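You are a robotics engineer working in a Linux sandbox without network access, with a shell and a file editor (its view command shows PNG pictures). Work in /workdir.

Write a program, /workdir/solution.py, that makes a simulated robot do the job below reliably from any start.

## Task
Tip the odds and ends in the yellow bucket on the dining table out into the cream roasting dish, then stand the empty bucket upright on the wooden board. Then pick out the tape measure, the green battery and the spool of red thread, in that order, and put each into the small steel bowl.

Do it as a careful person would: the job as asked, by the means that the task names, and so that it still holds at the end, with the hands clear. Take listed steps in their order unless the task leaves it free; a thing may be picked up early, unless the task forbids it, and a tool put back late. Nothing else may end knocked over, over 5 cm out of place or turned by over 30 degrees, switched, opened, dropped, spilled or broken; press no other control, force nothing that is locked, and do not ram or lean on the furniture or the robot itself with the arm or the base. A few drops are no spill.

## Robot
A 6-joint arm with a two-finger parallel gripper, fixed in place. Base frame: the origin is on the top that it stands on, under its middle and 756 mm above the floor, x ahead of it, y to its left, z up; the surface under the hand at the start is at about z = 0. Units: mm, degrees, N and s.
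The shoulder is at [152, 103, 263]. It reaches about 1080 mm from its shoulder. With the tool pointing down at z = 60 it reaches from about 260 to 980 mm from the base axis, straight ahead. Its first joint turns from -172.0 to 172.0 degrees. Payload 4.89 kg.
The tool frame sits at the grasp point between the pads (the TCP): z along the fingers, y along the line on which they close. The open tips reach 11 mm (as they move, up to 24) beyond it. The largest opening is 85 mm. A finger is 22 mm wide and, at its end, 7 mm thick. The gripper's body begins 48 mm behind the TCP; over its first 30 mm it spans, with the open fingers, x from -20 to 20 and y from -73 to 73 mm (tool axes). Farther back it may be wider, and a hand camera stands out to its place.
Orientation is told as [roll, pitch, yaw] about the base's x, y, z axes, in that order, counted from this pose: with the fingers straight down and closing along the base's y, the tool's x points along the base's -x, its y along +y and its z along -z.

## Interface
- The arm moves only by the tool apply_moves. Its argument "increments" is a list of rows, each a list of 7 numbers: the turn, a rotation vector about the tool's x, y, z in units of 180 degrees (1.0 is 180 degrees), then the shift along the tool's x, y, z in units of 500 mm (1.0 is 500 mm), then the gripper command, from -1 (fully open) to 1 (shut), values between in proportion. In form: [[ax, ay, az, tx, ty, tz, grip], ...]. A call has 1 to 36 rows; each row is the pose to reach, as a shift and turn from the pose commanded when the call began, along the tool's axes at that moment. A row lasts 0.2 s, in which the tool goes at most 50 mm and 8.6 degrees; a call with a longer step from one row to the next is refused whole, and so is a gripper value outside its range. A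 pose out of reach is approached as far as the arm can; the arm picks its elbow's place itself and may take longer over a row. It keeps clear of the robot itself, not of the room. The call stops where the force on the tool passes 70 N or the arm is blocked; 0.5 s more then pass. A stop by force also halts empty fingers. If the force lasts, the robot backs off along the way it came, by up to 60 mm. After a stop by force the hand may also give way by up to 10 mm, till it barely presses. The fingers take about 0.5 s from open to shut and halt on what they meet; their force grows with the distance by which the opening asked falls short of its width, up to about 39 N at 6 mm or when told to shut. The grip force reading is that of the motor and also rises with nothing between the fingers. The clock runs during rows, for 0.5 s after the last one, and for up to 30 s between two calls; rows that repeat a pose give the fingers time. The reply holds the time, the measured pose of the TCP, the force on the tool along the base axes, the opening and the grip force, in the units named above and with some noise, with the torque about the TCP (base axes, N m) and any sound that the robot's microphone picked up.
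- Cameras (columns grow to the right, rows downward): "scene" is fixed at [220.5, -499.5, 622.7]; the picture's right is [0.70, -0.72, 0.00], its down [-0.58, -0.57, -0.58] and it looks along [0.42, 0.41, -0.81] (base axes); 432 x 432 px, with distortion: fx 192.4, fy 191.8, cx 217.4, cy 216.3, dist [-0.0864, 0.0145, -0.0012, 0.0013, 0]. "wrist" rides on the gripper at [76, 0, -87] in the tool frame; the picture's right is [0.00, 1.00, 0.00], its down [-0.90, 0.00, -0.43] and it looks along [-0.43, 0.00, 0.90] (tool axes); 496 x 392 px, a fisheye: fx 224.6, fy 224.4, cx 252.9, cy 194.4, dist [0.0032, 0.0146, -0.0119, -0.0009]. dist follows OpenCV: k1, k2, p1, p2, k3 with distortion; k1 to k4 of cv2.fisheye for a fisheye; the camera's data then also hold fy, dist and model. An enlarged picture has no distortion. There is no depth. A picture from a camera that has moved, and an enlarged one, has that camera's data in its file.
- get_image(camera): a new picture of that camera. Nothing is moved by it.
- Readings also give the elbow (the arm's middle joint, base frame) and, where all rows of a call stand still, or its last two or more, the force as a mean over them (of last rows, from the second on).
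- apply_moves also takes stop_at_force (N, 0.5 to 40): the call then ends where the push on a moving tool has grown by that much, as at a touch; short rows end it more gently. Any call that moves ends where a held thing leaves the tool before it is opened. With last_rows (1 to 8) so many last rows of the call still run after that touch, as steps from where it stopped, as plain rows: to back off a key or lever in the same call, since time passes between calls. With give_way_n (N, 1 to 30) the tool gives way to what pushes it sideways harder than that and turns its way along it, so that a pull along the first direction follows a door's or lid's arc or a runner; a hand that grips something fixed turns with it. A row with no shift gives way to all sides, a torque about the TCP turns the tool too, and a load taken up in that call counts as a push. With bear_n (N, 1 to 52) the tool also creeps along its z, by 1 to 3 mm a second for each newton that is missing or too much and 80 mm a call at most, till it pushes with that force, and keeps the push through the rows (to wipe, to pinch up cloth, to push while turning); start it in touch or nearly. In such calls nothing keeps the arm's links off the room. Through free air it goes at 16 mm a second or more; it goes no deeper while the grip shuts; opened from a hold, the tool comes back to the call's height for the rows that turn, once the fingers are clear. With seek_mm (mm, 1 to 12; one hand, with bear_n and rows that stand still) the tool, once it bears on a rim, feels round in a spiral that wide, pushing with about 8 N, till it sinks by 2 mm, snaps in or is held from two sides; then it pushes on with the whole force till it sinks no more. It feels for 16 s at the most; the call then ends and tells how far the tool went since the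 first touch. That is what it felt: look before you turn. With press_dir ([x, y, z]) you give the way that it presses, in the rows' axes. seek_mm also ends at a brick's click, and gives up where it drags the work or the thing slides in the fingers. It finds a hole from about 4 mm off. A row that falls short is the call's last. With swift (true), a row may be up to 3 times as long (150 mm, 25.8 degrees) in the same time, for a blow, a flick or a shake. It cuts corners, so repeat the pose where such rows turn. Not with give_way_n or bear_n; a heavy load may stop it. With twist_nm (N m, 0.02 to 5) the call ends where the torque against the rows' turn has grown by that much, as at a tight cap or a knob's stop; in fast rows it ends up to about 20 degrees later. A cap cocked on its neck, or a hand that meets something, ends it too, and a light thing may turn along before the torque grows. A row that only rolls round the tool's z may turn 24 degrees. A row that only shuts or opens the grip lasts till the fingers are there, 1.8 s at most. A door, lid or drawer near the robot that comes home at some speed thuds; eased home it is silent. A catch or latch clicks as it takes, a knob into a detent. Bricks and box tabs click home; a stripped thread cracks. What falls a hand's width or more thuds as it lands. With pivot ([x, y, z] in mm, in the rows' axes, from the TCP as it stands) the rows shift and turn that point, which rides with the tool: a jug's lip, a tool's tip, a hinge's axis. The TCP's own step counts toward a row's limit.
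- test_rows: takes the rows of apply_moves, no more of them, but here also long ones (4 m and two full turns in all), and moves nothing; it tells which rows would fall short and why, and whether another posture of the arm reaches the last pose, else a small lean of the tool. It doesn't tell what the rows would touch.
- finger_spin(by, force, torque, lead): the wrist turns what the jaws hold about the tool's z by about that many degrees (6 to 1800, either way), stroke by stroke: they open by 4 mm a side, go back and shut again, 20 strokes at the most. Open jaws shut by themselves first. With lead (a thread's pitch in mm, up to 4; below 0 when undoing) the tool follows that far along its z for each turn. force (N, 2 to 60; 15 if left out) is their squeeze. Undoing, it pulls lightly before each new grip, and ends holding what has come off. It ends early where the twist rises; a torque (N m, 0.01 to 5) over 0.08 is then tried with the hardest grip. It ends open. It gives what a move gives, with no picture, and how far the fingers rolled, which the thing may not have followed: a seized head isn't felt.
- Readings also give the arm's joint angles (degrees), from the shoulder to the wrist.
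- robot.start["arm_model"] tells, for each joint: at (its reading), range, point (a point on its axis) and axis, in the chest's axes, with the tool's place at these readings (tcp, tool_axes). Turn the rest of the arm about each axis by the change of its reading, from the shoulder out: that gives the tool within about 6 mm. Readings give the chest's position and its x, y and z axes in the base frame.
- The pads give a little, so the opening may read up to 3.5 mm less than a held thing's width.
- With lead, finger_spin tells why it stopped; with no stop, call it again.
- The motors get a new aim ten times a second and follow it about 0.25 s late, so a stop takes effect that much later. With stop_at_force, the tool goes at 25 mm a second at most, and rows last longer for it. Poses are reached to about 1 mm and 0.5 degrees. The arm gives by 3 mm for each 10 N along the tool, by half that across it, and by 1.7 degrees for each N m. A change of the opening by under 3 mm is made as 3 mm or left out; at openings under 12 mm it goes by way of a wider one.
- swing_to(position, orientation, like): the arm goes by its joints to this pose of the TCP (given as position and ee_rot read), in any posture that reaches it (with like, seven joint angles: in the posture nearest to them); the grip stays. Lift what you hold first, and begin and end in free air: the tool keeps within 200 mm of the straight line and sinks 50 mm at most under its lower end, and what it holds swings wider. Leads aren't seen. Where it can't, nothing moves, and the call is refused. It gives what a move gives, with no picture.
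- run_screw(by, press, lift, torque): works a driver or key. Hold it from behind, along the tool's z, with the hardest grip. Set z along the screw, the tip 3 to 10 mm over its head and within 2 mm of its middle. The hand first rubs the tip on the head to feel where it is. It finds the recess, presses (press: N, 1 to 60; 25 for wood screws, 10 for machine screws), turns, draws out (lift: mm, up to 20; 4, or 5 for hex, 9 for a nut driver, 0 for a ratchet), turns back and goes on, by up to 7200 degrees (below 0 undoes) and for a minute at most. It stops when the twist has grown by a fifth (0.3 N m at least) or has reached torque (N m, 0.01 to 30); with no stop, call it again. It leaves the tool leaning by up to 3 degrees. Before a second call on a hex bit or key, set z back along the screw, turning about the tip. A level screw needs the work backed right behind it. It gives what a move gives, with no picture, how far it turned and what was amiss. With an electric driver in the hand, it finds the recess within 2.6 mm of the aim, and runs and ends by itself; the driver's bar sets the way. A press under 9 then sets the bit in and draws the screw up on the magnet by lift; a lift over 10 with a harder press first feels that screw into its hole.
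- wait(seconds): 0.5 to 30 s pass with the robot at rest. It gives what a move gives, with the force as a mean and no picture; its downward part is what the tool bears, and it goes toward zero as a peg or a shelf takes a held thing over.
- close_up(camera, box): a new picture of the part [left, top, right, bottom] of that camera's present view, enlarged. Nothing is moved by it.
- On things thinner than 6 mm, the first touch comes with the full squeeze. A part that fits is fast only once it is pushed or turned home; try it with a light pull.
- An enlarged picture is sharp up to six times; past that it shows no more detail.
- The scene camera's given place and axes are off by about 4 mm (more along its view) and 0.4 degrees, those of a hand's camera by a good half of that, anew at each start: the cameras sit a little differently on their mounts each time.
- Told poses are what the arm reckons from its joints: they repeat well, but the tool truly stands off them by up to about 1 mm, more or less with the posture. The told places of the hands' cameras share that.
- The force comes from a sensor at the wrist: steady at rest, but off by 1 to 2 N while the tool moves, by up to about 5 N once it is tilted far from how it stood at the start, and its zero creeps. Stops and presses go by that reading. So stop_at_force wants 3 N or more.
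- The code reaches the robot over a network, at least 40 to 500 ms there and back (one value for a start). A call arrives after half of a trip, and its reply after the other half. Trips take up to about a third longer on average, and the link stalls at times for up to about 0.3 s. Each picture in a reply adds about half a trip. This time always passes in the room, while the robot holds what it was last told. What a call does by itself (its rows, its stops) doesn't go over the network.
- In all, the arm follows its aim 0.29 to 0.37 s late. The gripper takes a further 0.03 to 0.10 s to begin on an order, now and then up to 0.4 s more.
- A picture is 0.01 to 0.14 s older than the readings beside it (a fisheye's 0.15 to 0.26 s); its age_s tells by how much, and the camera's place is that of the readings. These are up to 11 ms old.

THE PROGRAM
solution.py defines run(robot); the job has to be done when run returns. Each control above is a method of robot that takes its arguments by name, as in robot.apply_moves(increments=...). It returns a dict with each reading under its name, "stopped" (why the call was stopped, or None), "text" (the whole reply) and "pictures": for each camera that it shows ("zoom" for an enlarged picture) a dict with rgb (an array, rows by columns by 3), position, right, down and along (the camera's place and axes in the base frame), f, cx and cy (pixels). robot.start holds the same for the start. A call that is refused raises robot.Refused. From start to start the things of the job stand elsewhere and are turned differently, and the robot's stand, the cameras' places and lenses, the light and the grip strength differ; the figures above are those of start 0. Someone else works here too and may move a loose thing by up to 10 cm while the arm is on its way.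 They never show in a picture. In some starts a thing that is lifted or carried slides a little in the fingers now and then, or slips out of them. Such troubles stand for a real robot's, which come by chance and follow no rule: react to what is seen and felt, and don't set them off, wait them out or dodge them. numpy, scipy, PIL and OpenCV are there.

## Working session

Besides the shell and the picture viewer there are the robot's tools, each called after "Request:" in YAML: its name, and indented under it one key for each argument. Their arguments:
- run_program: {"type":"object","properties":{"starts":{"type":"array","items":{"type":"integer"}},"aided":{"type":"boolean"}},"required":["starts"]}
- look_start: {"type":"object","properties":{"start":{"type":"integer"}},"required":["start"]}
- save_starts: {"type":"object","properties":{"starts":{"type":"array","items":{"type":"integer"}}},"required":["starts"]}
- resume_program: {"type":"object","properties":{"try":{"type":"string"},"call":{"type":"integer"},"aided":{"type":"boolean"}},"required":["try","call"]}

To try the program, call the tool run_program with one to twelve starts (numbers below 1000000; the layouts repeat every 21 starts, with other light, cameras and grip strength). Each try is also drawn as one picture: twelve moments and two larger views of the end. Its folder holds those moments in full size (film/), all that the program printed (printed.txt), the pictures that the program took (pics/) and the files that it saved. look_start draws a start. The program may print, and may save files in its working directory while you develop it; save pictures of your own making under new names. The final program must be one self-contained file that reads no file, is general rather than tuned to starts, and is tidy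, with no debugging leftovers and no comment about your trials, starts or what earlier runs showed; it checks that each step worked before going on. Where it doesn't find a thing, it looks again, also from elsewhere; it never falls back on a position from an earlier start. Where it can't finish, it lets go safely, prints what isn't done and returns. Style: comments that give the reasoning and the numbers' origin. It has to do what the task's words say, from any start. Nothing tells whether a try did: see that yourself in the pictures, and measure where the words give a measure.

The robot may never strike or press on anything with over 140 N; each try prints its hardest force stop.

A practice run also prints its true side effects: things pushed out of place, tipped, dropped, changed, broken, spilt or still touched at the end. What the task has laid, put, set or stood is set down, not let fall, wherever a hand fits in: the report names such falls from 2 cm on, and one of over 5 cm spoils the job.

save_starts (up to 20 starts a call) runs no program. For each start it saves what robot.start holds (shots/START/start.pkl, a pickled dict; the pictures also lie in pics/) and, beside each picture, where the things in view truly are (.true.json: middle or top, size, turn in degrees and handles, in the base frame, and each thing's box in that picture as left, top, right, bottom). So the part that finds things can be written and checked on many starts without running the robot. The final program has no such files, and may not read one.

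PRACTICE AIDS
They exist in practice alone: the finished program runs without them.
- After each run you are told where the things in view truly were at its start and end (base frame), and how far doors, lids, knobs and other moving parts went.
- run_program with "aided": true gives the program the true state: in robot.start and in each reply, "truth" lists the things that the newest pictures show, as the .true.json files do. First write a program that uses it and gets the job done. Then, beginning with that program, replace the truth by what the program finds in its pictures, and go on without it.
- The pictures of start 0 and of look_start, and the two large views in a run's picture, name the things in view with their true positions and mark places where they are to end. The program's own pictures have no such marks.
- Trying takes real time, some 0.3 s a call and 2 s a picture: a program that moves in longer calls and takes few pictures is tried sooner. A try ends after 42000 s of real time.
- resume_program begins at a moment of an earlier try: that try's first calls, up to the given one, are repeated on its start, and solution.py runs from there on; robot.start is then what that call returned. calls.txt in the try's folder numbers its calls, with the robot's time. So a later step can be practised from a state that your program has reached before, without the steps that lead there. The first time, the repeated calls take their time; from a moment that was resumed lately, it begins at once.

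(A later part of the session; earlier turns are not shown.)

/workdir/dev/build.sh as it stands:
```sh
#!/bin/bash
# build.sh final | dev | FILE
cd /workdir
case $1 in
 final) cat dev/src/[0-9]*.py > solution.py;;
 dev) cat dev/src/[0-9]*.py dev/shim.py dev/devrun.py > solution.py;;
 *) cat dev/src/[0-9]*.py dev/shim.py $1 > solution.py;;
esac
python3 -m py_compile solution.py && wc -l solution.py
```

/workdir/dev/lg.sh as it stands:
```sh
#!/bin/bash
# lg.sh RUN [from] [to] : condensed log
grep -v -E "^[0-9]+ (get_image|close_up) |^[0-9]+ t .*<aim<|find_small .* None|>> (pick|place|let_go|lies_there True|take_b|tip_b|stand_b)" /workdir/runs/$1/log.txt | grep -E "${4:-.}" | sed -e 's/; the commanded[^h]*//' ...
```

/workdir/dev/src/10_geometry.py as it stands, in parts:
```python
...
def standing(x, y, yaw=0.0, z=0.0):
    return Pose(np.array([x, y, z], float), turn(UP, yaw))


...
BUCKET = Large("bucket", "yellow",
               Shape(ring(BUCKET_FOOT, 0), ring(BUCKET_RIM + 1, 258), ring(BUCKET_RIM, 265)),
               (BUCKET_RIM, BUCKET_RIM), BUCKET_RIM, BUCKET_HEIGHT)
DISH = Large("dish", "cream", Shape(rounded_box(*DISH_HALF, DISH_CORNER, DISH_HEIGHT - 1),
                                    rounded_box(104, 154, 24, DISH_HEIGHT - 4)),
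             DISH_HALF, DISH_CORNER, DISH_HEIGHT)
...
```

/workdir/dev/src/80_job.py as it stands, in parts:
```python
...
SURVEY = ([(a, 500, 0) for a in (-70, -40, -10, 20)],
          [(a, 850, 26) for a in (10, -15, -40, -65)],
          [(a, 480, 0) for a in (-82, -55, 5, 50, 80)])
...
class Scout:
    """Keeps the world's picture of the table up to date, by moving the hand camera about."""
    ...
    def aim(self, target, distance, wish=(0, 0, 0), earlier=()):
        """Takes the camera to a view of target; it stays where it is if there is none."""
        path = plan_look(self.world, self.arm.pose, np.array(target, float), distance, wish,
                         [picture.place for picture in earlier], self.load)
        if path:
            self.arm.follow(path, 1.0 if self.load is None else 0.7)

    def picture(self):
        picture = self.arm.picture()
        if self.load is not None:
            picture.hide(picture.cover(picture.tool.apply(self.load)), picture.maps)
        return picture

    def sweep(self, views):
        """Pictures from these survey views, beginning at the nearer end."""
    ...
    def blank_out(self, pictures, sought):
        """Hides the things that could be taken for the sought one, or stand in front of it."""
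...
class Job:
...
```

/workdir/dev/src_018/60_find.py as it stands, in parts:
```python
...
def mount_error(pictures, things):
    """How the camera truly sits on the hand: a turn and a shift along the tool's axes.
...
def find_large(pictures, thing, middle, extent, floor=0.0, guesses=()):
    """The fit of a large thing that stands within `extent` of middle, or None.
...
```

Request:
resume_program:
  try: "017_start14"
  call: 61
  aided: true

```text
start 14: the program ran to its end; ended at 176 s after 44 calls; force stops 0; side effects: none; picture: runs/026_start14/film.png
truly, at the start (base frame, mm): bucket middle [304.0, -262.0, 133.0], turned -45.0 degrees; roasting dish middle [637.0, -478.0, 30.0], turned -152.0 degrees; bread board middle [523.0, 0.0, 8.0], turned 45.0 degrees; tape measure middle [332.0, -233.0, 37.0], turned -45.0 degrees; prep bowl middle [973.0, -125.0, 30.0], turned -67.0 degrees; battery middle [255.0, -254.0, 11.0], turned -45.0 degrees; spool of thread middle [304.0, -318.0, 24.0], turned -45.0 degrees; orange middle [733.0, 174.0, 34.0]
truly, at the end (base frame, mm): bucket middle [511.0, -2.0, 149.0], turned -54.0 degrees; roasting dish middle [637.0, -478.0, 30.0], turned -152.0 degrees; bread board middle [523.0, 0.0, 8.0], turned 45.0 degrees; tape measure middle [628.0, -416.0, 21.0], turned -151.0 degrees; prep bowl middle [973.0, -125.0, 30.0], turned -67.0 degrees; battery middle [549.0, -503.0, 12.0], turned -153.0 degrees; spool of thread middle [612.0, -437.0, 52.0], turned 11.0 degrees
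truly, parts that move: bucket handle turns from 93 (shut) to -93 (open) degrees: 93 at the start, 93 to 93 on the way, 93 at the end
Stopped, as can't find the bucket or the board. Not done: finding the things; tipping the bucket out and standing it on the board; putting the tape measure into the bowl; putting the battery into the bowl; putting the spool into the bowl; checking that all three are still in the bowl; checking that the bucket still stands on the board
```

```bash
cd /workdir; cat >> dev/resume.py <<'EOF'
_sv = Scout.survey
def _survey(s):
    w = s.world; pics = list(s.sweep(SURVEY[0])); T = s.arm.robot.truth
    g = lambda n: T[n]['centre'][:2]
    yaw = [v for k, v in T['roasting dish'].items() if 'turn' in k or 'yaw' in k][0]
    w.bucket = standing(*g('bucket'), 0, 16); w.board = standing(*g('bucket'), 45); w.bowl = standing(*g('prep bowl'))
    w.dish = find_large(pics, DISH, np.r_[g('roasting dish'), 0], 100).pose
    for swing in (-90, 90):
        s.aim(w.dish.p, 330, (0, 0, swing)); pics.append(s.picture())
    s.blank_out(pics, DISH); s.arm.mount = mount_error(pics, [(DISH, w.dish), (BUCKET, w.bucket)])
Scout.survey = _survey
Job.see_to_bucket = lambda s: None
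EOF
dev/build.sh dev/resume.py
```

```text
2284 solution.py
```

Request:
resume_program:
  try: "020_start3005"
  call: 61
  aided: true

```text
start 3005: the program ran to its end; ended at 401 s after 145 calls; force stops 0; side effects: none; picture: runs/027_start3005/film.png
truly, at the start (base frame, mm): bucket middle [269.0, -297.0, 133.0], turned -45.0 degrees; roasting dish middle [552.0, -551.0, 30.0], turned -45.0 degrees; bread board middle [488.0, -35.0, 8.0], turned 45.0 degrees; tape measure middle [297.0, -269.0, 37.0], turned -45.0 degrees; prep bowl middle [766.0, -187.0, 30.0], turned -111.0 degrees; battery middle [220.0, -289.0, 11.0], turned -45.0 degrees; spool of thread middle [269.0, -353.0, 24.0], turned -45.0 degrees
truly, at the end (base frame, mm): bucket middle [478.0, -46.0, 149.0], turned -15.0 degrees; roasting dish middle [551.0, -550.0, 30.0], turned -45.0 degrees; bread board middle [488.0, -35.0, 8.0], turned 45.0 degrees; tape measure middle [765.0, -185.0, 27.0], turned 170.0 degrees; prep bowl middle [764.0, -190.0, 30.0], turned -114.0 degrees; battery middle [796.0, -157.0, 36.0], turned -143.0 degrees; spool of thread middle [753.0, -230.0, 46.0], turned 113.0 degrees; bucket handle middle [445.0, -174.0, 254.0], turned to 93.0 degrees (shut 93.0, open -93.0); orange middle [769.0, 112.0, 38.0]; orange middle [697.0, 138.0, 34.0]; fruit bowl middle [728.0, 163.0, 31.0], turned -45.0 degrees
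truly, parts that move: bucket handle turns from 93 (shut) to -93 (open) degrees: 93 at the start, 93 to 93 on the way, 93 at the end
Done.
```

Request:
resume_program:
  try: "020_start3009"
  call: 86
  aided: true

```text
start 3009: the program ran to its end; ended at 505 s after 183 calls; force stops 0; side effects: none; picture: runs/028_start3009/film.png
truly, at the start (base frame, mm): bucket middle [304.0, -262.0, 133.0], turned -45.0 degrees; roasting dish middle [644.0, -467.0, 30.0], turned 72.0 degrees; bread board middle [523.0, 0.0, 8.0], turned 45.0 degrees; tape measure middle [332.0, -233.0, 37.0], turned -45.0 degrees; prep bowl middle [890.0, -257.0, 30.0], turned -145.0 degrees; battery middle [255.0, -254.0, 11.0], turned -45.0 degrees; spool of thread middle [304.0, -318.0, 24.0], turned -45.0 degrees; table candle middle [297.0, 198.0, 185.0], turned -45.0 degrees
truly, at the end (base frame, mm): bucket middle [524.0, -9.0, 149.0], turned -49.0 degrees; roasting dish middle [644.0, -467.0, 30.0], turned 72.0 degrees; bread board middle [523.0, 0.0, 8.0], turned 45.0 degrees; tape measure middle [888.0, -259.0, 27.0], turned -17.0 degrees; prep bowl middle [890.0, -255.0, 30.0], turned -144.0 degrees; battery middle [848.0, -241.0, 31.0], turned 165.0 degrees; spool of thread middle [857.0, -245.0, 59.0], turned -2.0 degrees; orange middle [805.0, 147.0, 38.0]
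truly, parts that move: bucket handle turns from 93 (shut) to -93 (open) degrees: 93 at the start, 93 to 93 on the way, 93 at the end
Done.
```

Request:
resume_program:
  try: "017_start14"
  call: 61
  aided: true

```text
start 14: the program ran to its end; ended at 493 s after 199 calls; force stops 0; side effects: none; picture: runs/029_start14/film.png
truly, at the start (base frame, mm): bucket middle [304.0, -262.0, 133.0], turned -45.0 degrees; roasting dish middle [637.0, -478.0, 30.0], turned -152.0 degrees; bread board middle [523.0, 0.0, 8.0], turned 45.0 degrees; tape measure middle [332.0, -233.0, 37.0], turned -45.0 degrees; prep bowl middle [973.0, -125.0, 30.0], turned -67.0 degrees; battery middle [255.0, -254.0, 11.0], turned -45.0 degrees; spool of thread middle [304.0, -318.0, 24.0], turned -45.0 degrees; orange middle [733.0, 174.0, 34.0]
truly, at the end (base frame, mm): bucket middle [511.0, -2.0, 149.0], turned -54.0 degrees; roasting dish middle [637.0, -478.0, 30.0], turned -152.0 degrees; bread board middle [523.0, 0.0, 8.0], turned 45.0 degrees; tape measure middle [967.0, -128.0, 27.0], turned -95.0 degrees; prep bowl middle [970.0, -127.0, 30.0], turned -68.0 degrees; battery middle [936.0, -100.0, 32.0], turned -40.0 degrees; spool of thread middle [975.0, -88.0, 53.0], turned -1.0 degrees; orange middle [805.0, 147.0, 38.0]; orange middle [733.0, 174.0, 34.0]
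truly, parts that move: bucket handle turns from 93 (shut) to -93 (open) degrees: 93 at the start, 93 to 93 on the way, 93 at the end
Done.
```

```bash
cd /workdir; for d in 027_start3005 028_start3009 029_start14; do echo == $d; dev/lg.sh $d 1 '$' ">> locate|>> choose|!!|>> drag|>> topple|>> set_aside| drag<" | cut -c1-200 | head -24; done
```

```text
== 027_start3005
  >> locate ['tape measure [580, -512, 21] yaw -84 tilt 0 err [-1, -4, 0]', 'battery [550, -522, 48] yaw -58 tilt 80 err [1, 0, 4]', 'spool [657, -565, 20] yaw 135 tilt 90 err [1, 0, 0]']
35 t 196.3 drag<genexpr><make_room<g<transfer rows 15 p [515.3, -550.0, 50.1] F [-0.1, 0.1, 0.1] gap 0.0 17.0
  >> drag True
  >> locate ['tape measure [579, -511, 21] yaw -85 tilt 0 err [-2, -3, 0]', 'battery [489, -504, 12] yaw -5 tilt 90 err [-1, 0, 0]', 'spool [657, -565, 20] yaw 133 tilt 90 err [1, 0, 0]']
  >> choose_grasp ('cost 6 open 83 width 66 lean 0 z 29.5', [-0.0, 0.0, 8.0])
  >> locate ['tape measure [767, -182, 27] yaw 80 tilt 0 err [3, 3, 0]']
  >> locate ['battery [490, -505, 12] yaw -6 tilt 90 err [0, -1, 0]']
  >> choose_grasp ('cost 27 open 34 width 14 lean 8 z 32.8', [13.0, 0.0, 20.0])
  >> locate ['battery [788, -193, 54] yaw -104 tilt 89 err [-1, 2, 3]', 'tape measure [764, -184, 30] yaw -112 tilt 7 err [0, 1, 3]']
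  >> locate ['spool [656, -565, 20] yaw 133 tilt 90 err [1, 0, 0]']
  >> choose_grasp ('cost 9 open 56 width 40 lean 0 z 33.7', [-8.0, 0.0, 14.0])
  >> locate ['spool [752, -228, 53] yaw -112 tilt 99 err [-1, 2, 7]', 'tape measure [767, -181, 27] yaw 81 tilt 0 err [2, 4, 0]', 'battery [794, -155, 41] yaw 33 tilt 99 err [-2, 2, 5]']
== 028_start3009
  >> locate ['tape measure [573, -432, 21] yaw 87 tilt 0 err [0, 0, 0]', 'battery [562, -347, 15] yaw 83 tilt 96 err [-1, -2, 3]', 'spool [569, -372, 20] yaw 88 tilt 90 err [1, 8, 0]']
  >> choose_grasp ('cost 6 open 83 width 66 lean 0 z 29.5', [0.0, 0.0, 8.0])
  >> locate ['tape measure [889, -260, 27] yaw 158 tilt 0 err [2, -1, 0]']
  >> locate ['battery [563, -345, 12] yaw 75 tilt 90 err [0, 0, 0]', 'spool [566, -384, 20] yaw -97 tilt 90 err [0, 0, 0]']
  >> choose_grasp None
  >> drag False
75 t 302.2 drag<genexpr><make_room<g<transfer rows 15 p [576.2, -409.7, 55.9] F [-2.0, 1.0, 4.7] gap 0.0 33.5
  >> drag True
  >> locate ['battery [562, -344, 12] yaw 70 tilt 90 err [-1, 1, 0]', 'spool [577, -398, 20] yaw -96 tilt 90 err [0, -1, 0]']
  >> choose_grasp None
91 t 335.4 drag<genexpr><make_room<g<transfer rows 15 p [601.2, -367.8, 40.4] F [-2.3, -0.3, 4.2] gap 0.0 30.4
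  >> drag True
  >> locate ['battery [572, -346, 12] yaw 73 tilt 90 err [0, 1, 0]', 'spool [577, -398, 20] yaw -97 tilt 90 err [0, -1, 0]']
  >> choose_grasp None
107 t 370.5 drag<genexpr><make_room<g<transfer rows 15 p [615.4, -368.2, 42.3] F [-2.5, 1.4, 8.3] gap 0.0 33.9
  >> drag True
  >> locate ['battery [612, -360, 12] yaw 72 tilt 90 err [0, 0, 0]', 'spool [577, -397, 20] yaw 83 tilt 90 err [0, 0, 0]']
  >> choose_grasp ('cost 35 open 57 width 49 lean 0 z 30.8', [8.0, 0.0, 19.0])
  >> locate ['battery [849, -237, 28] yaw -19 tilt 89 err [1, 4, -3]', 'tape measure [889, -259, 27] yaw 159 tilt 0 err [1, 0, 0]']
  >> locate ['spool [578, -397, 20] yaw 85 tilt 90 err [1, 0, 0]']
  >> choose_grasp ('cost 6 open 56 width 40 lean 0 z 33.7', [0.0, 0.0, 14.0])
  >> locate ['spool [857, -244, 59] yaw 177 tilt 78 err [0, 1, 0]', 'tape measure [889, -261, 27] yaw 148 tilt 0 err [1, -2, 0]', 'battery [860, -235, 44] yaw -23 tilt 37 err [12, 6, 13]']
== 029_start14
  >> locate ['tape measure [632, -417, 21] yaw 25 tilt 0 err [4, -1, 0]', 'spool [612, -437, 52] yaw 11 tilt 98 err [0, 0, 0]']
35 t 174.4 drag<genexpr><make_room<g<transfer rows 15 p [623.6, -480.1, 87.9] F [-0.4, 3.3, 5.8] gap 0.0 11.9
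  >> drag True
  >> locate ['tape measure [637, -452, 21] yaw -61 tilt 0 err [2, 0, 0]', 'battery [548, -505, 12] yaw 28 tilt 90 err [-1, -2, 0]', 'spool [624, -475, 49] yaw 10 tilt 89 err [-1, 1, -3]']
51 t 210.4 drag<genexpr><make_room<g<transfer rows 15 p [638.6, -517.2, 87.6] F [-0.6, 3.1, 6.0] gap 0.0 12.2
  >> drag True
  >> locate ['tape measure [641, -482, 21] yaw 33 tilt 0 err [0, 3, 0]', 'battery [547, -503, 12] yaw 27 tilt 90 err [-2, 0, 0]', 'spool [637, -513, 52] yaw 21 tilt 89 err [0, -1, 0]']
67 t 248.5 drag<genexpr><make_room<g<transfer rows 15 p [650.4, -555.2, 87.4] F [-1.1, 3.4, 5.6] gap 0.0 12.5
  >> drag True
  >> locate ['tape measure [651, -520, 21] yaw 33 tilt 0 err [1, 1, 0]', 'battery [548, -503, 12] yaw 27 tilt 90 err [-1, 0, 0]', 'spool [649, -554, 49] yaw -17 tilt 67 err [1, -3, -3]']
83 t 280.1 drag<genexpr><make_room<g<transfer rows 15 p [645.1, -600.0, 69.4] F [-0.1, 0.5, 0.0] gap 0.0 17.9
  >> drag True
  >> locate ['tape measure [651, -522, 21] yaw 38 tilt 0 err [0, 1, 0]', 'battery [548, -504, 12] yaw 28 tilt 90 err [-1, -1, 0]', 'spool [655, -586, 25] yaw -47 tilt 0 err [-1, -1, 0]']
  >> choose_grasp ('cost 5 open 85 width 70 lean 0 z 28.5', [12.0, 0.0, 7.0])
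  >> locate ['tape measure [967, -127, 27] yaw 86 tilt 0 err [1, 0, -1]']
  >> locate ['battery [548, -503, 12] yaw 28 tilt 90 err [-1, 0, 0]']
  >> choose_grasp ('cost 18 open 57 width 49 lean 0 z 29.3', [8.0, 0.0, 17.0])
  >> locate ['battery [937, -100, 35] yaw -47 tilt 87 err [2, 0, 3]', 'tape measure [968, -128, 31] yaw 84 tilt 9 err [1, 0, 4]']
  >> locate ['spool [656, -587, 25] yaw -38 tilt 0 err [0, -2, 0]']
  >> choose_grasp ('cost 12 open 46 width 30 lean 36 z 36.9', [0.0, 0.0, 15.0])
  >> locate ['spool [975, -88, 53] yaw -13 tilt 75 err [0, 0, 0]', 'tape measure [965, -128, 27] yaw 5 tilt 0 err [-2, 0, 0]', 'battery [937, -99, 36] yaw -46 tilt 85 err [1, 1, 4]']
```

```bash
cd /workdir && cat dev/build.sh && awk 'length>100' dev/src/*.py | head; wc -l dev/src/*.py
```

```text
#!/bin/bash
# build.sh final | dev | FILE
cd /workdir
case $1 in
 final) cat dev/src/[0-9]*.py > solution.py;;
 dev) cat dev/src/[0-9]*.py dev/shim.py dev/devrun.py > solution.py;;
 *) cat dev/src/[0-9]*.py dev/shim.py $1 > solution.py;;
esac
python3 -m py_compile solution.py && wc -l solution.py
    21 dev/src/00_head.py
   251 dev/src/10_geometry.py
   251 dev/src/20_arm.py
   281 dev/src/30_plan.py
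   303 dev/src/35_grasp.py
   112 dev/src/40_motion.py
    96 dev/src/50_picture.py
   155 dev/src/60_find.py
   143 dev/src/65_small.py
   584 dev/src/80_job.py
  2197 total
```

```bash
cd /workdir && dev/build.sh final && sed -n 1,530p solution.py
```

```text
2197 solution.py
"""Tip the bucket out into the dish, stand it on the board, move three things into the bowl.

Units are mm, degrees and N, in the robot's base frame (table top at z = 0) unless a
comment says otherwise. The sizes of the things are their measured outer sizes; where
they stand is always taken from this run's pictures.
"""
import contextlib
import copy
from collections import namedtuple
from functools import lru_cache, partial

import cv2
import numpy as np
from scipy import ndimage, optimize, spatial
from scipy.spatial.transform import Rotation


class Unfinished(Exception):
    """A step failed and could not be put right."""


# ---------------------------------------------------------------- geometry

UP = np.array([0.0, 0.0, 1.0])
FINGERS_DOWN = np.diag([-1.0, 1.0, -1.0])       # the tool's axes where ee_rot reads zero


class Pose(namedtuple("Pose", "p R")):
    """A place p and a matrix R whose columns are the axes."""

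    def apply(self, points):
        return np.asarray(points) @ self.R.T + self.p

    def local(self, points):
        return (np.asarray(points) - self.p) @ self.R

    def then(self, other):
        """The pose that `other`, given in this frame, has in the outer one."""
        return Pose(self.apply(other.p), self.R @ other.R)

    def inverse(self):
        return Pose(-self.p @ self.R, self.R.T)

    def shifted(self, by):
        return Pose(self.p + by, self.R)

    @property
    def yaw(self):
        return np.degrees(np.arctan2(self.R[1, 0], self.R[0, 0]))


def turn(axis, angle):
    axis = np.asarray(axis, float)
    return Rotation.from_rotvec(axis / np.linalg.norm(axis) * np.radians(angle)).as_matrix()


def heading(angle):
    return np.array([np.cos(np.radians(angle)), np.sin(np.radians(angle)), 0.0])


def slanted(course, angle):
    """The turn that makes something that points down lean by this angle towards `course`."""
    return turn(np.cross(heading(course), UP), angle)


def bearing(vector):
    return np.degrees(np.arctan2(vector[1], vector[0]))


def wrap(angle):
    return (angle + 180.0) % 360.0 - 180.0


def standing(x, y, yaw=0.0, z=0.0):
    return Pose(np.array([x, y, z], float), turn(UP, yaw))


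def tilt_of(pose):
    return np.degrees(np.arccos(np.clip(pose.R[2, 2], -1, 1)))


def apart(a, b):
    """Level distance between two poses."""
    return float(np.hypot(*(a.p - b.p)[:2]))


def angle_between(a, b):
    return np.degrees(np.arccos(np.clip((np.trace(a.R.T @ b.R) - 1) / 2, -1, 1)))


def blend(a, b, share):
    step = Rotation.from_matrix(a.R.T @ b.R).as_rotvec()
    return Pose(a.p + (b.p - a.p) * share, a.R @ Rotation.from_rotvec(step * share).as_matrix())


def line(a, b, count):
    return [blend(a, b, s) for s in np.linspace(0, 1, count)]


def stack(poses):
    return np.array([x.p for x in poses]), np.array([x.R for x in poses])


def ramp(values, zero, one):
    return np.clip((values - zero) / (one - zero), 0.0, 1.0)


def ring(radius, z, count=48):
    a = np.linspace(0, 2 * np.pi, count, endpoint=False)
    return np.c_[radius * np.cos(a), radius * np.sin(a), np.full(count, float(z))]


def rounded_box(half_x, half_y, corner, z, step=12.0):
    """Points round a level rectangle with rounded corners, anticlockwise."""
    knots = []
    for k, (sx, sy) in enumerate(((1, 1), (-1, 1), (-1, -1), (1, -1))):
        middle = np.array([sx * (half_x - corner), sy * (half_y - corner), z])
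        knots += [middle + corner * heading(90 * k + a) for a in (0, 22.5, 45, 67.5, 90)]
    points = []
    for a, b in zip(knots, knots[1:] + knots[:1]):
        points += list(np.linspace(a, b, int(np.linalg.norm(b - a) / step) + 1, endpoint=False))
    return np.array(points)


def box_distance(points, half_x, half_y, corner=0.0):
    """Signed level distance from a rounded rectangle about the origin (below 0 inside)."""
    d = np.abs(points[..., :2]) - [half_x - corner, half_y - corner]
    return np.linalg.norm(np.maximum(d, 0), axis=-1) + np.minimum(d.max(-1), 0) - corner


class Shape:
    """A convex body, given by points in its own frame."""

    def __init__(self, *points):
        hull = spatial.ConvexHull(np.vstack(points))
        self.corners = hull.points[hull.vertices]
        self.planes = np.unique(hull.equations.round(5), axis=0)
        self.triangles, self.normals = hull.points[hull.simplices], hull.equations[:, :3]
        # Each edge once, with the planes of its two faces.
        face, slot = np.nonzero(hull.neighbors > np.arange(len(hull.neighbors))[:, None])
        self.sides = hull.equations[np.c_[face, hull.neighbors[face, slot]]]
        self.edges = hull.points[hull.simplices[face[:, None], (slot[:, None] + [1, 2]) % 3]]
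        self.radius = np.linalg.norm(self.corners, axis=1).max()
        self.points = np.vstack([self.skin(300)[0], self.corners])

    def heights(self, pose, points):
        """The height of the body's top over these points, when it lies so; 0 beside it."""
        normals = self.planes[:, :3] @ pose.R.T
        rise = np.copysign(np.maximum(np.abs(normals[:, 2]), 1e-6), normals[:, 2])
        z = pose.p[2] - ((points - pose.p)[..., :2] @ normals[:, :2].T + self.planes[:, 3]) / rise
        top, bottom = z[..., rise > 0].min(-1), z[..., rise < 0].max(-1)
        return np.where(top > bottom, top, 0.0)

    def skin(self, count):
        """Points spread evenly over the surface, and their normals scaled by the area of each."""
        a, b, c = self.triangles.transpose(1, 0, 2)
        ends = np.cumsum(np.linalg.norm(np.cross(b - a, c - a), axis=1)) / 2
        order = np.arange(count) + 0.5
        k = np.searchsorted(ends, order * ends[-1] / count)
        # Multiples of these two numbers (the R2 sequence) fill a square without clumps.
        u, v = np.sqrt(order[:, None] * 0.7548777 % 1), order[:, None] * 0.5698403 % 1
        return a[k] + u * ((b - a)[k] + v * (c - b)[k]), self.normals[k] * ends[-1] / count

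    def outline(self, eye, count=72):
        """Points spread over the outline that is seen from `eye`, and the outward normals."""
        front = self.sides @ np.r_[eye, 1] > 0
        a, b = self.edges[front[:, 0] != front[:, 1]].transpose(1, 0, 2)
        normals = np.cross(a - eye, b - eye)
        seen = np.linalg.norm(normals, axis=1)
        normals *= (np.sign(normals @ (eye - self.corners.mean(0))) / seen)[:, None]
        ends = np.cumsum(seen)
        places = (np.arange(count) + 0.5) * ends[-1] / count
        k = np.searchsorted(ends, places)
        return b[k] + (a - b)[k] * ((ends[k] - places) / seen[k])[:, None], normals[k]


# ---------------------------------------------------------------- the things

# Bucket: origin under its middle, +x towards the spout, the handle folded down at -x.
BUCKET_HEIGHT, BUCKET_RIM, BUCKET_FOOT = 265.0, 139.0, 103.0
HANDLE_GRIP = np.array([-146.0, 0.0, 238.0])    # a white bar, 90 long and 20 thick
BUCKET_SKIN = np.vstack([ring(BUCKET_FOOT, 0, 24), ring(111, 80, 24), ring(120, 160, 24),
                         ring(134, 235, 24), ring(BUCKET_RIM, BUCKET_HEIGHT, 24),
                         [[145, 0, BUCKET_HEIGHT], [0, 0, 0]],
                         HANDLE_GRIP + [[-10, -45, 0], [-10, 45, 0]]])
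# Dish and board: origin under the middle, the long side along y.
DISH_HALF, DISH_CORNER, DISH_HEIGHT, DISH_FLOOR = (110.0, 160.0), 30.0, 60.0, 5.0
BOARD_HALF, BOARD_HEIGHT = (120.0, 150.0), 16.0
BOWL_RIM, BOWL_HEIGHT = 70.0, 61.0
# Their insides: heights against the distance from the dish's outer edge, and the bowl's radius.
DISH_SECTION = (-12, -5, 0), (DISH_FLOOR, DISH_HEIGHT, DISH_HEIGHT)
BOWL_SECTION = (30, 54, 66, BOWL_RIM), (3, 23, BOWL_HEIGHT, BOWL_HEIGHT)

# What is looked for: its name, its colour map, its shape, and the half sizes, corner radius
# and height of its top.
Large = namedtuple("Large", "name colour shape half corner top")
BUCKET = Large("bucket", "yellow",
               Shape(ring(BUCKET_FOOT, 0), ring(BUCKET_RIM + 1, 258), ring(BUCKET_RIM, 265)),
               (BUCKET_RIM, BUCKET_RIM), BUCKET_RIM, BUCKET_HEIGHT)
DISH = Large("dish", "cream", Shape(rounded_box(*DISH_HALF, DISH_CORNER, DISH_HEIGHT - 1),
                                    rounded_box(104, 154, 24, DISH_HEIGHT - 4)),
             DISH_HALF, DISH_CORNER, DISH_HEIGHT)
BOARD = Large("board", "wood", Shape(rounded_box(*BOARD_HALF, 3, BOARD_HEIGHT - 1),
                                     rounded_box(118, 148, 3, BOARD_HEIGHT - 4)),
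              BOARD_HALF, 3.0, BOARD_HEIGHT)
BOWL = Large("bowl", "steel", Shape(ring(BOWL_RIM, BOWL_HEIGHT - 1), ring(60, 58)),
             (BOWL_RIM, BOWL_RIM), BOWL_RIM, BOWL_HEIGHT)
LARGE_THINGS = (BUCKET, DISH, BOARD, BOWL)
FRUIT_BOWL = Large("fruit bowl", "teal", Shape(ring(140, 61), ring(125, 50)), (140, 140), 140, 62)


def oblong(thing):
    return thing.half[0] != thing.half[1]


# The small things, with the origin in the middle. The tape's z stands on its faces and its
# flat side is at -y; the battery's and the spool's z is their axis. `mark` is the colour that
# gives each away, `paint` holds a colour with the points and normals of the skin that has it,
# `flange` the height and radius of the discs that hide some of that skin. `rests` are the
# attitudes in which it can lie still, `perch` how high above the floor it may do so.
Small = namedtuple("Small", "name mark shape paint flange pinches rests perch")
# A place to grip: its middle, the line of closing, the width, by how many degrees the fingers
# may be off that line and still get a firm hold, and how far off its middle.
Pinch = namedtuple("Pinch", "middle axis width leeway slide")
ON_FACE, ON_SIDE = np.eye(3), turn([1, 0, 0], 90)


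def cylinder(radius, length):
    return Shape(ring(radius, -length / 2, 24), ring(radius, length / 2, 24))


def painted(colour, shape, count, where, weight=1.0):
    points, normals = shape.skin(count)
    return colour, points[where(points)], weight * normals[where(points)]


def tape_measure():
    square = [[side * x, y, 0] for side in (1, -1)
              for x, y in ((35, -8), (35, -28), (33.5, -31.5), (30, -33))]
    case, hub = np.vstack([ring(31.5, 0, 32) + [0, 2, 0], square]), np.array([0, 2, 0])
    shape = Shape(case + 13.5 * UP, case - 13.5 * UP, ring(27, 16, 8) + hub, ring(27, -16, 8) + hub)

    def radius(points):
        return np.linalg.norm((points - hub)[:, :2], axis=1)

    # Each face has a blue disc, 50 across. It counts double, as the dark case resembles shadows.
    paint = [painted("case", shape, 500, lambda x: radius(x) > 25),
             painted("blue", shape, 700, lambda x: radius(x) < 25, 2.0)]
    x, y, z = np.eye(3)
    return Small("tape measure", "blue", shape, paint, None,
                 [Pinch(0 * y, y, 66.5, 12, 8), Pinch(-12 * y, x, 70, 12, 8),
                  Pinch(0 * y, z, 32, 21, 13)],
                 [ON_FACE] + [ON_SIDE @ turn(z, a) for a in (0, 90, 180, 270)], 4.0)


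def roller(name, colour, radius, length, sleeve, flange):
    """A round thing; `sleeve` gives the radius and length of its coloured part."""
    paint = painted(colour, cylinder(*sleeve), 300, lambda x: np.abs(x[:, 2]) < sleeve[1] / 2 - 0.1)
    across = [Pinch(0 * UP, heading(a), 2 * radius, 21, 17) for a in range(0, 180, 10)]
    # End to end it would topple out of line long before its diagonal lay between the pads.
    endwise = Pinch(0 * UP, UP, length, 0.3 * np.degrees(np.arctan(2 * radius / length)), 8)
    # The spool is nearly as thick as it is long, so lying gets two tries, a quarter turn apart.
    return Small(name, colour, cylinder(radius, length), [paint], flange, across + [endwise],
                 [ON_FACE, ON_SIDE, turn(UP, 90) @ ON_SIDE], 55.0)


TAPE = tape_measure()
BATTERY = roller("battery", "green", 7, 49, (7, 48), None)
SPOOL = roller("spool", "red", 15, 40, (12.7, 32), (16, 15))
SMALL_THINGS = (TAPE, BATTERY, SPOOL)           # in the order that the task gives


# ---------------------------------------------------------------- the arm's shape

# Link lengths, read off robot.start["arm_model"]. The upper arm and forearm work in an
# upright plane through the first joint's axis; the offsets are sideways from that plane.
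SHOULDER = np.array([60.0, 0.0, 263.0])
UPPER_ARM, FOREARM, WRIST_LINK, HAND_LENGTH = 425.0, 392.0, 100.0, 242.0
UPPER_ARM_OFFSET, FOREARM_OFFSET, WRIST_OFFSET = 138.0, 7.0, 134.0
FULL_STRETCH = 806.0                            # of 817: the elbow stays bent by 19 degrees
# The joints' ranges less 3 degrees. The fifth is kept 20 degrees from 0 and 180, where the
# wrist is singular and the fourth joint would have to whip round.
JOINT_LOW = np.array([-167.0, -92.0, 18.0, -63.0, 20.0, -172.0])
JOINT_HIGH = np.array([167.0, 109.0, 158.0, 270.0, 160.0, 172.0])
CAMERA_PLACE = np.array([76.0, 0.0, -87.0])     # tool frame
CAMERA_PITCH = 25.56                            # its view leans this far towards the fingers
MAX_GAP = 85.2

# Spheres that cover the hand, as x, y, z, radius in the tool frame: body, camera, the box
# opposite the camera, and the fingers' links. The pads are left to the finer finger model.
HAND_SPHERES = np.array([[0, 0, -250, 44], [0, 0, -205, 44], [0, 0, -160, 44], [0, 0, -118, 44],
                         [77, 0, -100, 25], [52, 0, -118, 18], [-46, 0, -104, 25],
                         [0, 52, -86, 22], [0, -52, -86, 22], [0, 0, -75, 26]], float)
FINGER_SPHERES = np.array([[0, s * y, z, r] for s in (1, -1)
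                           for y, z, r in ((58, -48, 20), (48, -18, 14), (46, 2, 12))], float)


def plane_axes(q1):
    out = np.c_[np.cos(q1), np.sin(q1), np.zeros_like(q1)]
    return out, np.cross(UP, out)


def to_posture(p, R):
    """Tool poses as postures: first joint, reach and height of the forearm's end from the
    shoulder, slope of the wrist link, fifth and sixth joint (angles in radians)."""
    wrist = p - HAND_LENGTH * R[:, :, 2] - SHOULDER
    distance = np.maximum(np.hypot(wrist[:, 0], wrist[:, 1]), WRIST_OFFSET)
    q1 = np.arctan2(wrist[:, 1], wrist[:, 0]) - np.arcsin(WRIST_OFFSET / distance)
    out, side = plane_axes(q1)
    link = np.cross(R[:, :, 2], side)
    sine = np.maximum(np.linalg.norm(link, axis=1), 1e-9)
    link /= sine[:, None]
    end = wrist - WRIST_LINK * link
    return np.c_[q1, np.sum(end * out, 1), end[:, 2],
                 np.arctan2(-link[:, 2], np.sum(link * out, 1)),
                 np.arctan2(sine, np.sum(R[:, :, 2] * side, 1)),
                 np.arctan2(np.sum(R[:, :, 1] * link, 1), -np.sum(R[:, :, 0] * link, 1))]


def from_posture(posture):
    q1, reach, height, slope, q5, q6 = (posture[:, [k]] for k in range(6))
    out, side = plane_axes(q1[:, 0])
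    link = np.cos(slope) * out - np.sin(slope) * UP
    z = np.cos(q5) * side + np.sin(q5) * np.cross(side, link)
    x = np.sin(q6) * np.cross(link, z) - np.cos(q6) * link
    p = (SHOULDER + reach * out + height * UP + WRIST_OFFSET * side + WRIST_LINK * link
         + HAND_LENGTH * z)
    return p, np.stack([x, np.cross(z, x), z], axis=2)


def joints_of(posture):
    """Joint angles in degrees, elbow up."""
    q1, reach, height, slope, q5, q6 = posture.T
    cosine = (reach ** 2 + height ** 2 - UPPER_ARM ** 2 - FOREARM ** 2) / (2 * UPPER_ARM * FOREARM)
    q3 = np.arccos(np.clip(cosine, -1, 1))
    q2 = np.arctan2(reach, height) - np.arctan2(FOREARM * np.sin(q3),
                                                UPPER_ARM + FOREARM * np.cos(q3))
    return np.degrees(np.c_[q1, q2, q3, q2 + q3 - slope, q5, q6])


def joint_room(posture):
    """Degrees left to the nearest joint limit for each posture (below 0: out of range)."""
    q = joints_of(posture)
    return np.minimum(q - JOINT_LOW, JOINT_HIGH - q).min(1)


def arm_spheres(p, R, fingers=True):
    """Centres (poses x spheres x 3) and radii of spheres that cover the arm and the hand."""
    posture = to_posture(p, R)
    out, side = plane_axes(posture[:, 0])
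    q2 = np.radians(joints_of(posture)[:, [1]])
    elbow = SHOULDER + UPPER_ARM * (np.sin(q2) * out + np.cos(q2) * UP)
    end = SHOULDER + posture[:, [1]] * out + posture[:, [2]] * UP
    # From, to, count, radius at both ends; the radii are those of the housings and tubes.
    links = ((SHOULDER + UPPER_ARM_OFFSET * side, elbow + UPPER_ARM_OFFSET * side, 12, 53, 53),
             (elbow + 150 * side, elbow + 25 * side, 5, 57, 57),
             (elbow + FOREARM_OFFSET * side, end + FOREARM_OFFSET * side, 14, 42, 41),
             (end - 12 * side, end + WRIST_OFFSET * side, 5, 43, 43),
             (end + WRIST_OFFSET * side, p - HAND_LENGTH * R[:, :, 2], 4, 44, 44))
    centres = [np.linspace(a, b, n, axis=1) for a, b, n, _, _ in links]
    radii = [np.linspace(r0, r1, n) for _, _, n, r0, r1 in links]
    hand = np.vstack([HAND_SPHERES, FINGER_SPHERES]) if fingers else HAND_SPHERES
    centres.append(p[:, None] + hand[:, :3] @ R.transpose(0, 2, 1))
    return np.concatenate(centres, axis=1), np.concatenate(radii + [hand[:, 3]])


LINK_SPHERES = 40                               # so many of those spheres come before the hand


def can_take(p, R, spare=0.0):
    """For each tool pose, whether the joints reach it with `spare` degrees left and the hand
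    keeps off the arm. Short of that the controller may swing the arm into another posture."""
    centres, radii = arm_spheres(p, R)
    links, hand = slice(0, LINK_SPHERES - 9), slice(LINK_SPHERES + 1, None)
    gaps = (np.linalg.norm(centres[:, links, None] - centres[:, None, hand], axis=-1)
            - radii[links, None] - radii[hand])
    return (joint_room(to_posture(p, R)) > spare) & (gaps.min((1, 2)) > 4)


def tip_reach(gap):
    """How far the fingertips are beyond the TCP: they swing on 57.5 mm links, which gives
    the stated 11 mm when open and 24 mm when shut."""
    return np.sqrt(57.5 ** 2 - (gap / 2 - 5.7) ** 2) - 33.0


def finger_boxes(gap):
    """The fingers and the palm as boxes (low corner, high corner) in the tool frame."""
    tip, boxes = tip_reach(gap), [([-20, -38, -95], [20, 38, -50])]
    # Half width, thickness outwards from the pad's face, and from and to behind the tip.
    for width, thick, near, far in ((11, 7.5, 0, 7), (11, 13, 7, 40), (17, 17, 40, 47),
                                    (15, 31, 47, 66)):
        boxes.append(([-width, gap / 2, tip - far], [width, gap / 2 + thick, tip - near]))
        boxes.append(([-width, -gap / 2 - thick, tip - far], [width, -gap / 2, tip - near]))
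    return np.array(boxes, float)


def box_skin(low, high, step):
    axes = [np.linspace(a, b, max(2, int(round((b - a) / step)) + 1)) for a, b in zip(low, high)]
    grid = np.stack(np.meshgrid(*axes, indexing="ij"), -1).reshape(-1, 3)
    return grid[((grid == low) | (grid == high)).any(1)]


def hand_parts(gap):
    """Points of the convex parts of the hand that its own camera sees, in the tool frame."""
    boxes = finger_boxes(gap)
    parts = [box_skin(low - 1, high + 1, 15) for low, high in boxes]
    for knuckle, side in ((parts[-2], 1), (parts[-1], -1)):
        for low, high in (([-20, 6, -75], [20, 20, -65]), ([-15, 40, -95], [15, 66, -75])):
            parts.append(np.vstack([knuckle, box_skin(low, high, 15) * [1, side, 1]]))
    return parts


# ---------------------------------------------------------------- what stands in the way

Block = namedtuple("Block", "pose half_x half_y corner bottom top")


def post(x, y, radius, top, bottom=0.0):
    return Block(standing(x, y), radius, radius, radius, bottom, top)


# The robot's own base plate, pedestal and camera mast.
ROBOT_STAND = [Block(standing(22, -45), 136, 174, 0, 0, 110), post(60, 0, 78, 330),
               post(-76, -170, 35, 1200)]


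class World:
    """Where the things are thought to be, and how far points are from them."""

    def __init__(self):
        self.bucket = self.dish = self.board = self.bowl = None
        self.others = []                        # blocks round whatever else is on the table

    def blocks(self, skip=()):
        found = self.others if "stand" in skip else ROBOT_STAND + self.others
        if self.bucket is not None and "bucket" not in skip:
            x, y, z = self.bucket.p
            grip = self.bucket.then(Pose(np.array([-145.0, 0, 0]), np.eye(3)))
            found = found + [post(x, y, 120, z + 150), post(x, y, 143, z + BUCKET_HEIGHT, z + 150),
                             Block(grip, 14, 48, 10, z + 222, z + 252)]
        if self.dish is not None and "dish" not in skip:
            found = found + [Block(self.dish, *DISH_HALF, DISH_CORNER, 0, DISH_HEIGHT)]
        if self.board is not None and "board" not in skip:
            found = found + [Block(self.board, *BOARD_HALF, 0, 0, BOARD_HEIGHT)]
        if self.bowl is not None and "bowl" not in skip:
            found = found + [post(*self.bowl.p[:2], BOWL_RIM, BOWL_HEIGHT)]
        return found

    def in_dish(self, point):
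        return box_distance(self.dish.local(point), *DISH_HALF) < 0

    def in_bowl(self, point):
        return np.hypot(*(point - self.bowl.p)[:2]) < BOWL_RIM - 8

    def vessel_at(self, point):
        return BOWL if self.in_bowl(point) else DISH if self.in_dish(point) else None

    def mouth(self, vessel):
        """Points round the inner edge of the dish's or the bowl's rim."""
        inner = np.array([*vessel.half, vessel.corner]) - 5
        return getattr(self, vessel.name).apply(rounded_box(*inner, vessel.top))

    def on_board(self, point):
        return box_distance(self.board.local(point), *BOARD_HALF) < 0

    def may_lie_at(self, point):
        """False within the bucket, the fruit bowl and the like, whose colours mislead."""
        return self.distance(point, ("table", "dish", "bowl", "board")) > 0

    def floor_at(self, point):
        """The height of the level floor under a point; in the bowl, where it is 70 across."""
        return (DISH_FLOOR * self.in_dish(point) + BOARD_HEIGHT * self.on_board(point)
                + 11.0 * self.in_bowl(point))

    def heights(self, points):
        """The height of whatever is uppermost at these points, with dish and bowl hollow."""
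        tops = [block.top * (box_distance(block.pose.local(points), block.half_x, block.half_y,
                                          block.corner) < 0)
                for block in self.blocks(("dish", "bowl"))]
        tops.append(np.interp(box_distance(self.dish.local(points), *DISH_HALF, DISH_CORNER),
                              *DISH_SECTION, right=0))
        tops.append(np.interp(np.linalg.norm(self.bowl.local(points)[..., :2], axis=-1),
                              *BOWL_SECTION, right=0))
        return np.max(tops, axis=0)

    def distance(self, points, skip=()):
        z = points[..., 2]
        best = np.full(z.shape, 1e3) if "table" in skip else z
        for block in self.blocks(skip):
            level = box_distance(block.pose.local(points), block.half_x, block.half_y, block.corner)
            upright = np.maximum(block.bottom - z, z - block.top)
            outside = np.hypot(np.maximum(level, 0), np.maximum(upright, 0))
            best = np.minimum(best, outside + np.minimum(np.maximum(level, upright), 0))
        return best

    def arm_room(self, p, R, skip=(), fingers=True):
        """For each tool pose, the least gap between the arm and the things."""
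        centres, radii = arm_spheres(p, R, fingers)
        # The upper arm's lower end sits on the pedestal, so the stand doesn't count for it.
        gaps = np.c_[self.distance(centres[:, :6], skip + ("stand",)),
                     self.distance(centres[:, 6:], skip)]
        return (gaps - radii).min(1)

    def path_room(self, poses, skip=(), fingers=True):
        """The same along a path; far below 0 where the joints can't follow it."""
        p, R = stack(poses)
        room = np.where(can_take(p, R), self.arm_room(p, R, skip, fingers), -1e3)
        steps = np.abs(np.diff(to_posture(p, R)[:, [0, 3, 5]], axis=0))
        room[1:][steps.max(1, initial=0) > np.pi / 2] = -1e3
        return room

    def bucket_room(self, buckets, hold, skip=()):
        """Least gap round a held bucket (to the things and to the arm's links) for each pose."""
        p, R = stack(buckets)
        room = self.distance(p[:, None] + hold.skin @ R.transpose(0, 2, 1), ("bucket",) + skip)
        centres, radii = arm_spheres(*stack([b.then(hold.grip) for b in buckets]))
        local = (centres[:, :LINK_SPHERES] - p[:, None]) @ R
        level = np.hypot(local[..., 0], local[..., 1]) - BUCKET_RIM - 6
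        upright = np.maximum(-local[..., 2], local[..., 2] - BUCKET_HEIGHT)
        links = np.hypot(np.maximum(level, 0), np.maximum(upright, 0)) - radii[:LINK_SPHERES]
        return np.minimum(room.min(1), links.min(1))


# ---------------------------------------------------------------- planning the free moves

WANTED_ROOM = 30.0                              # covers the errors of the pictures and the models


def shortfall(room):
    """How badly a path cuts into the wanted room, beyond what its two ends dictate."""
```

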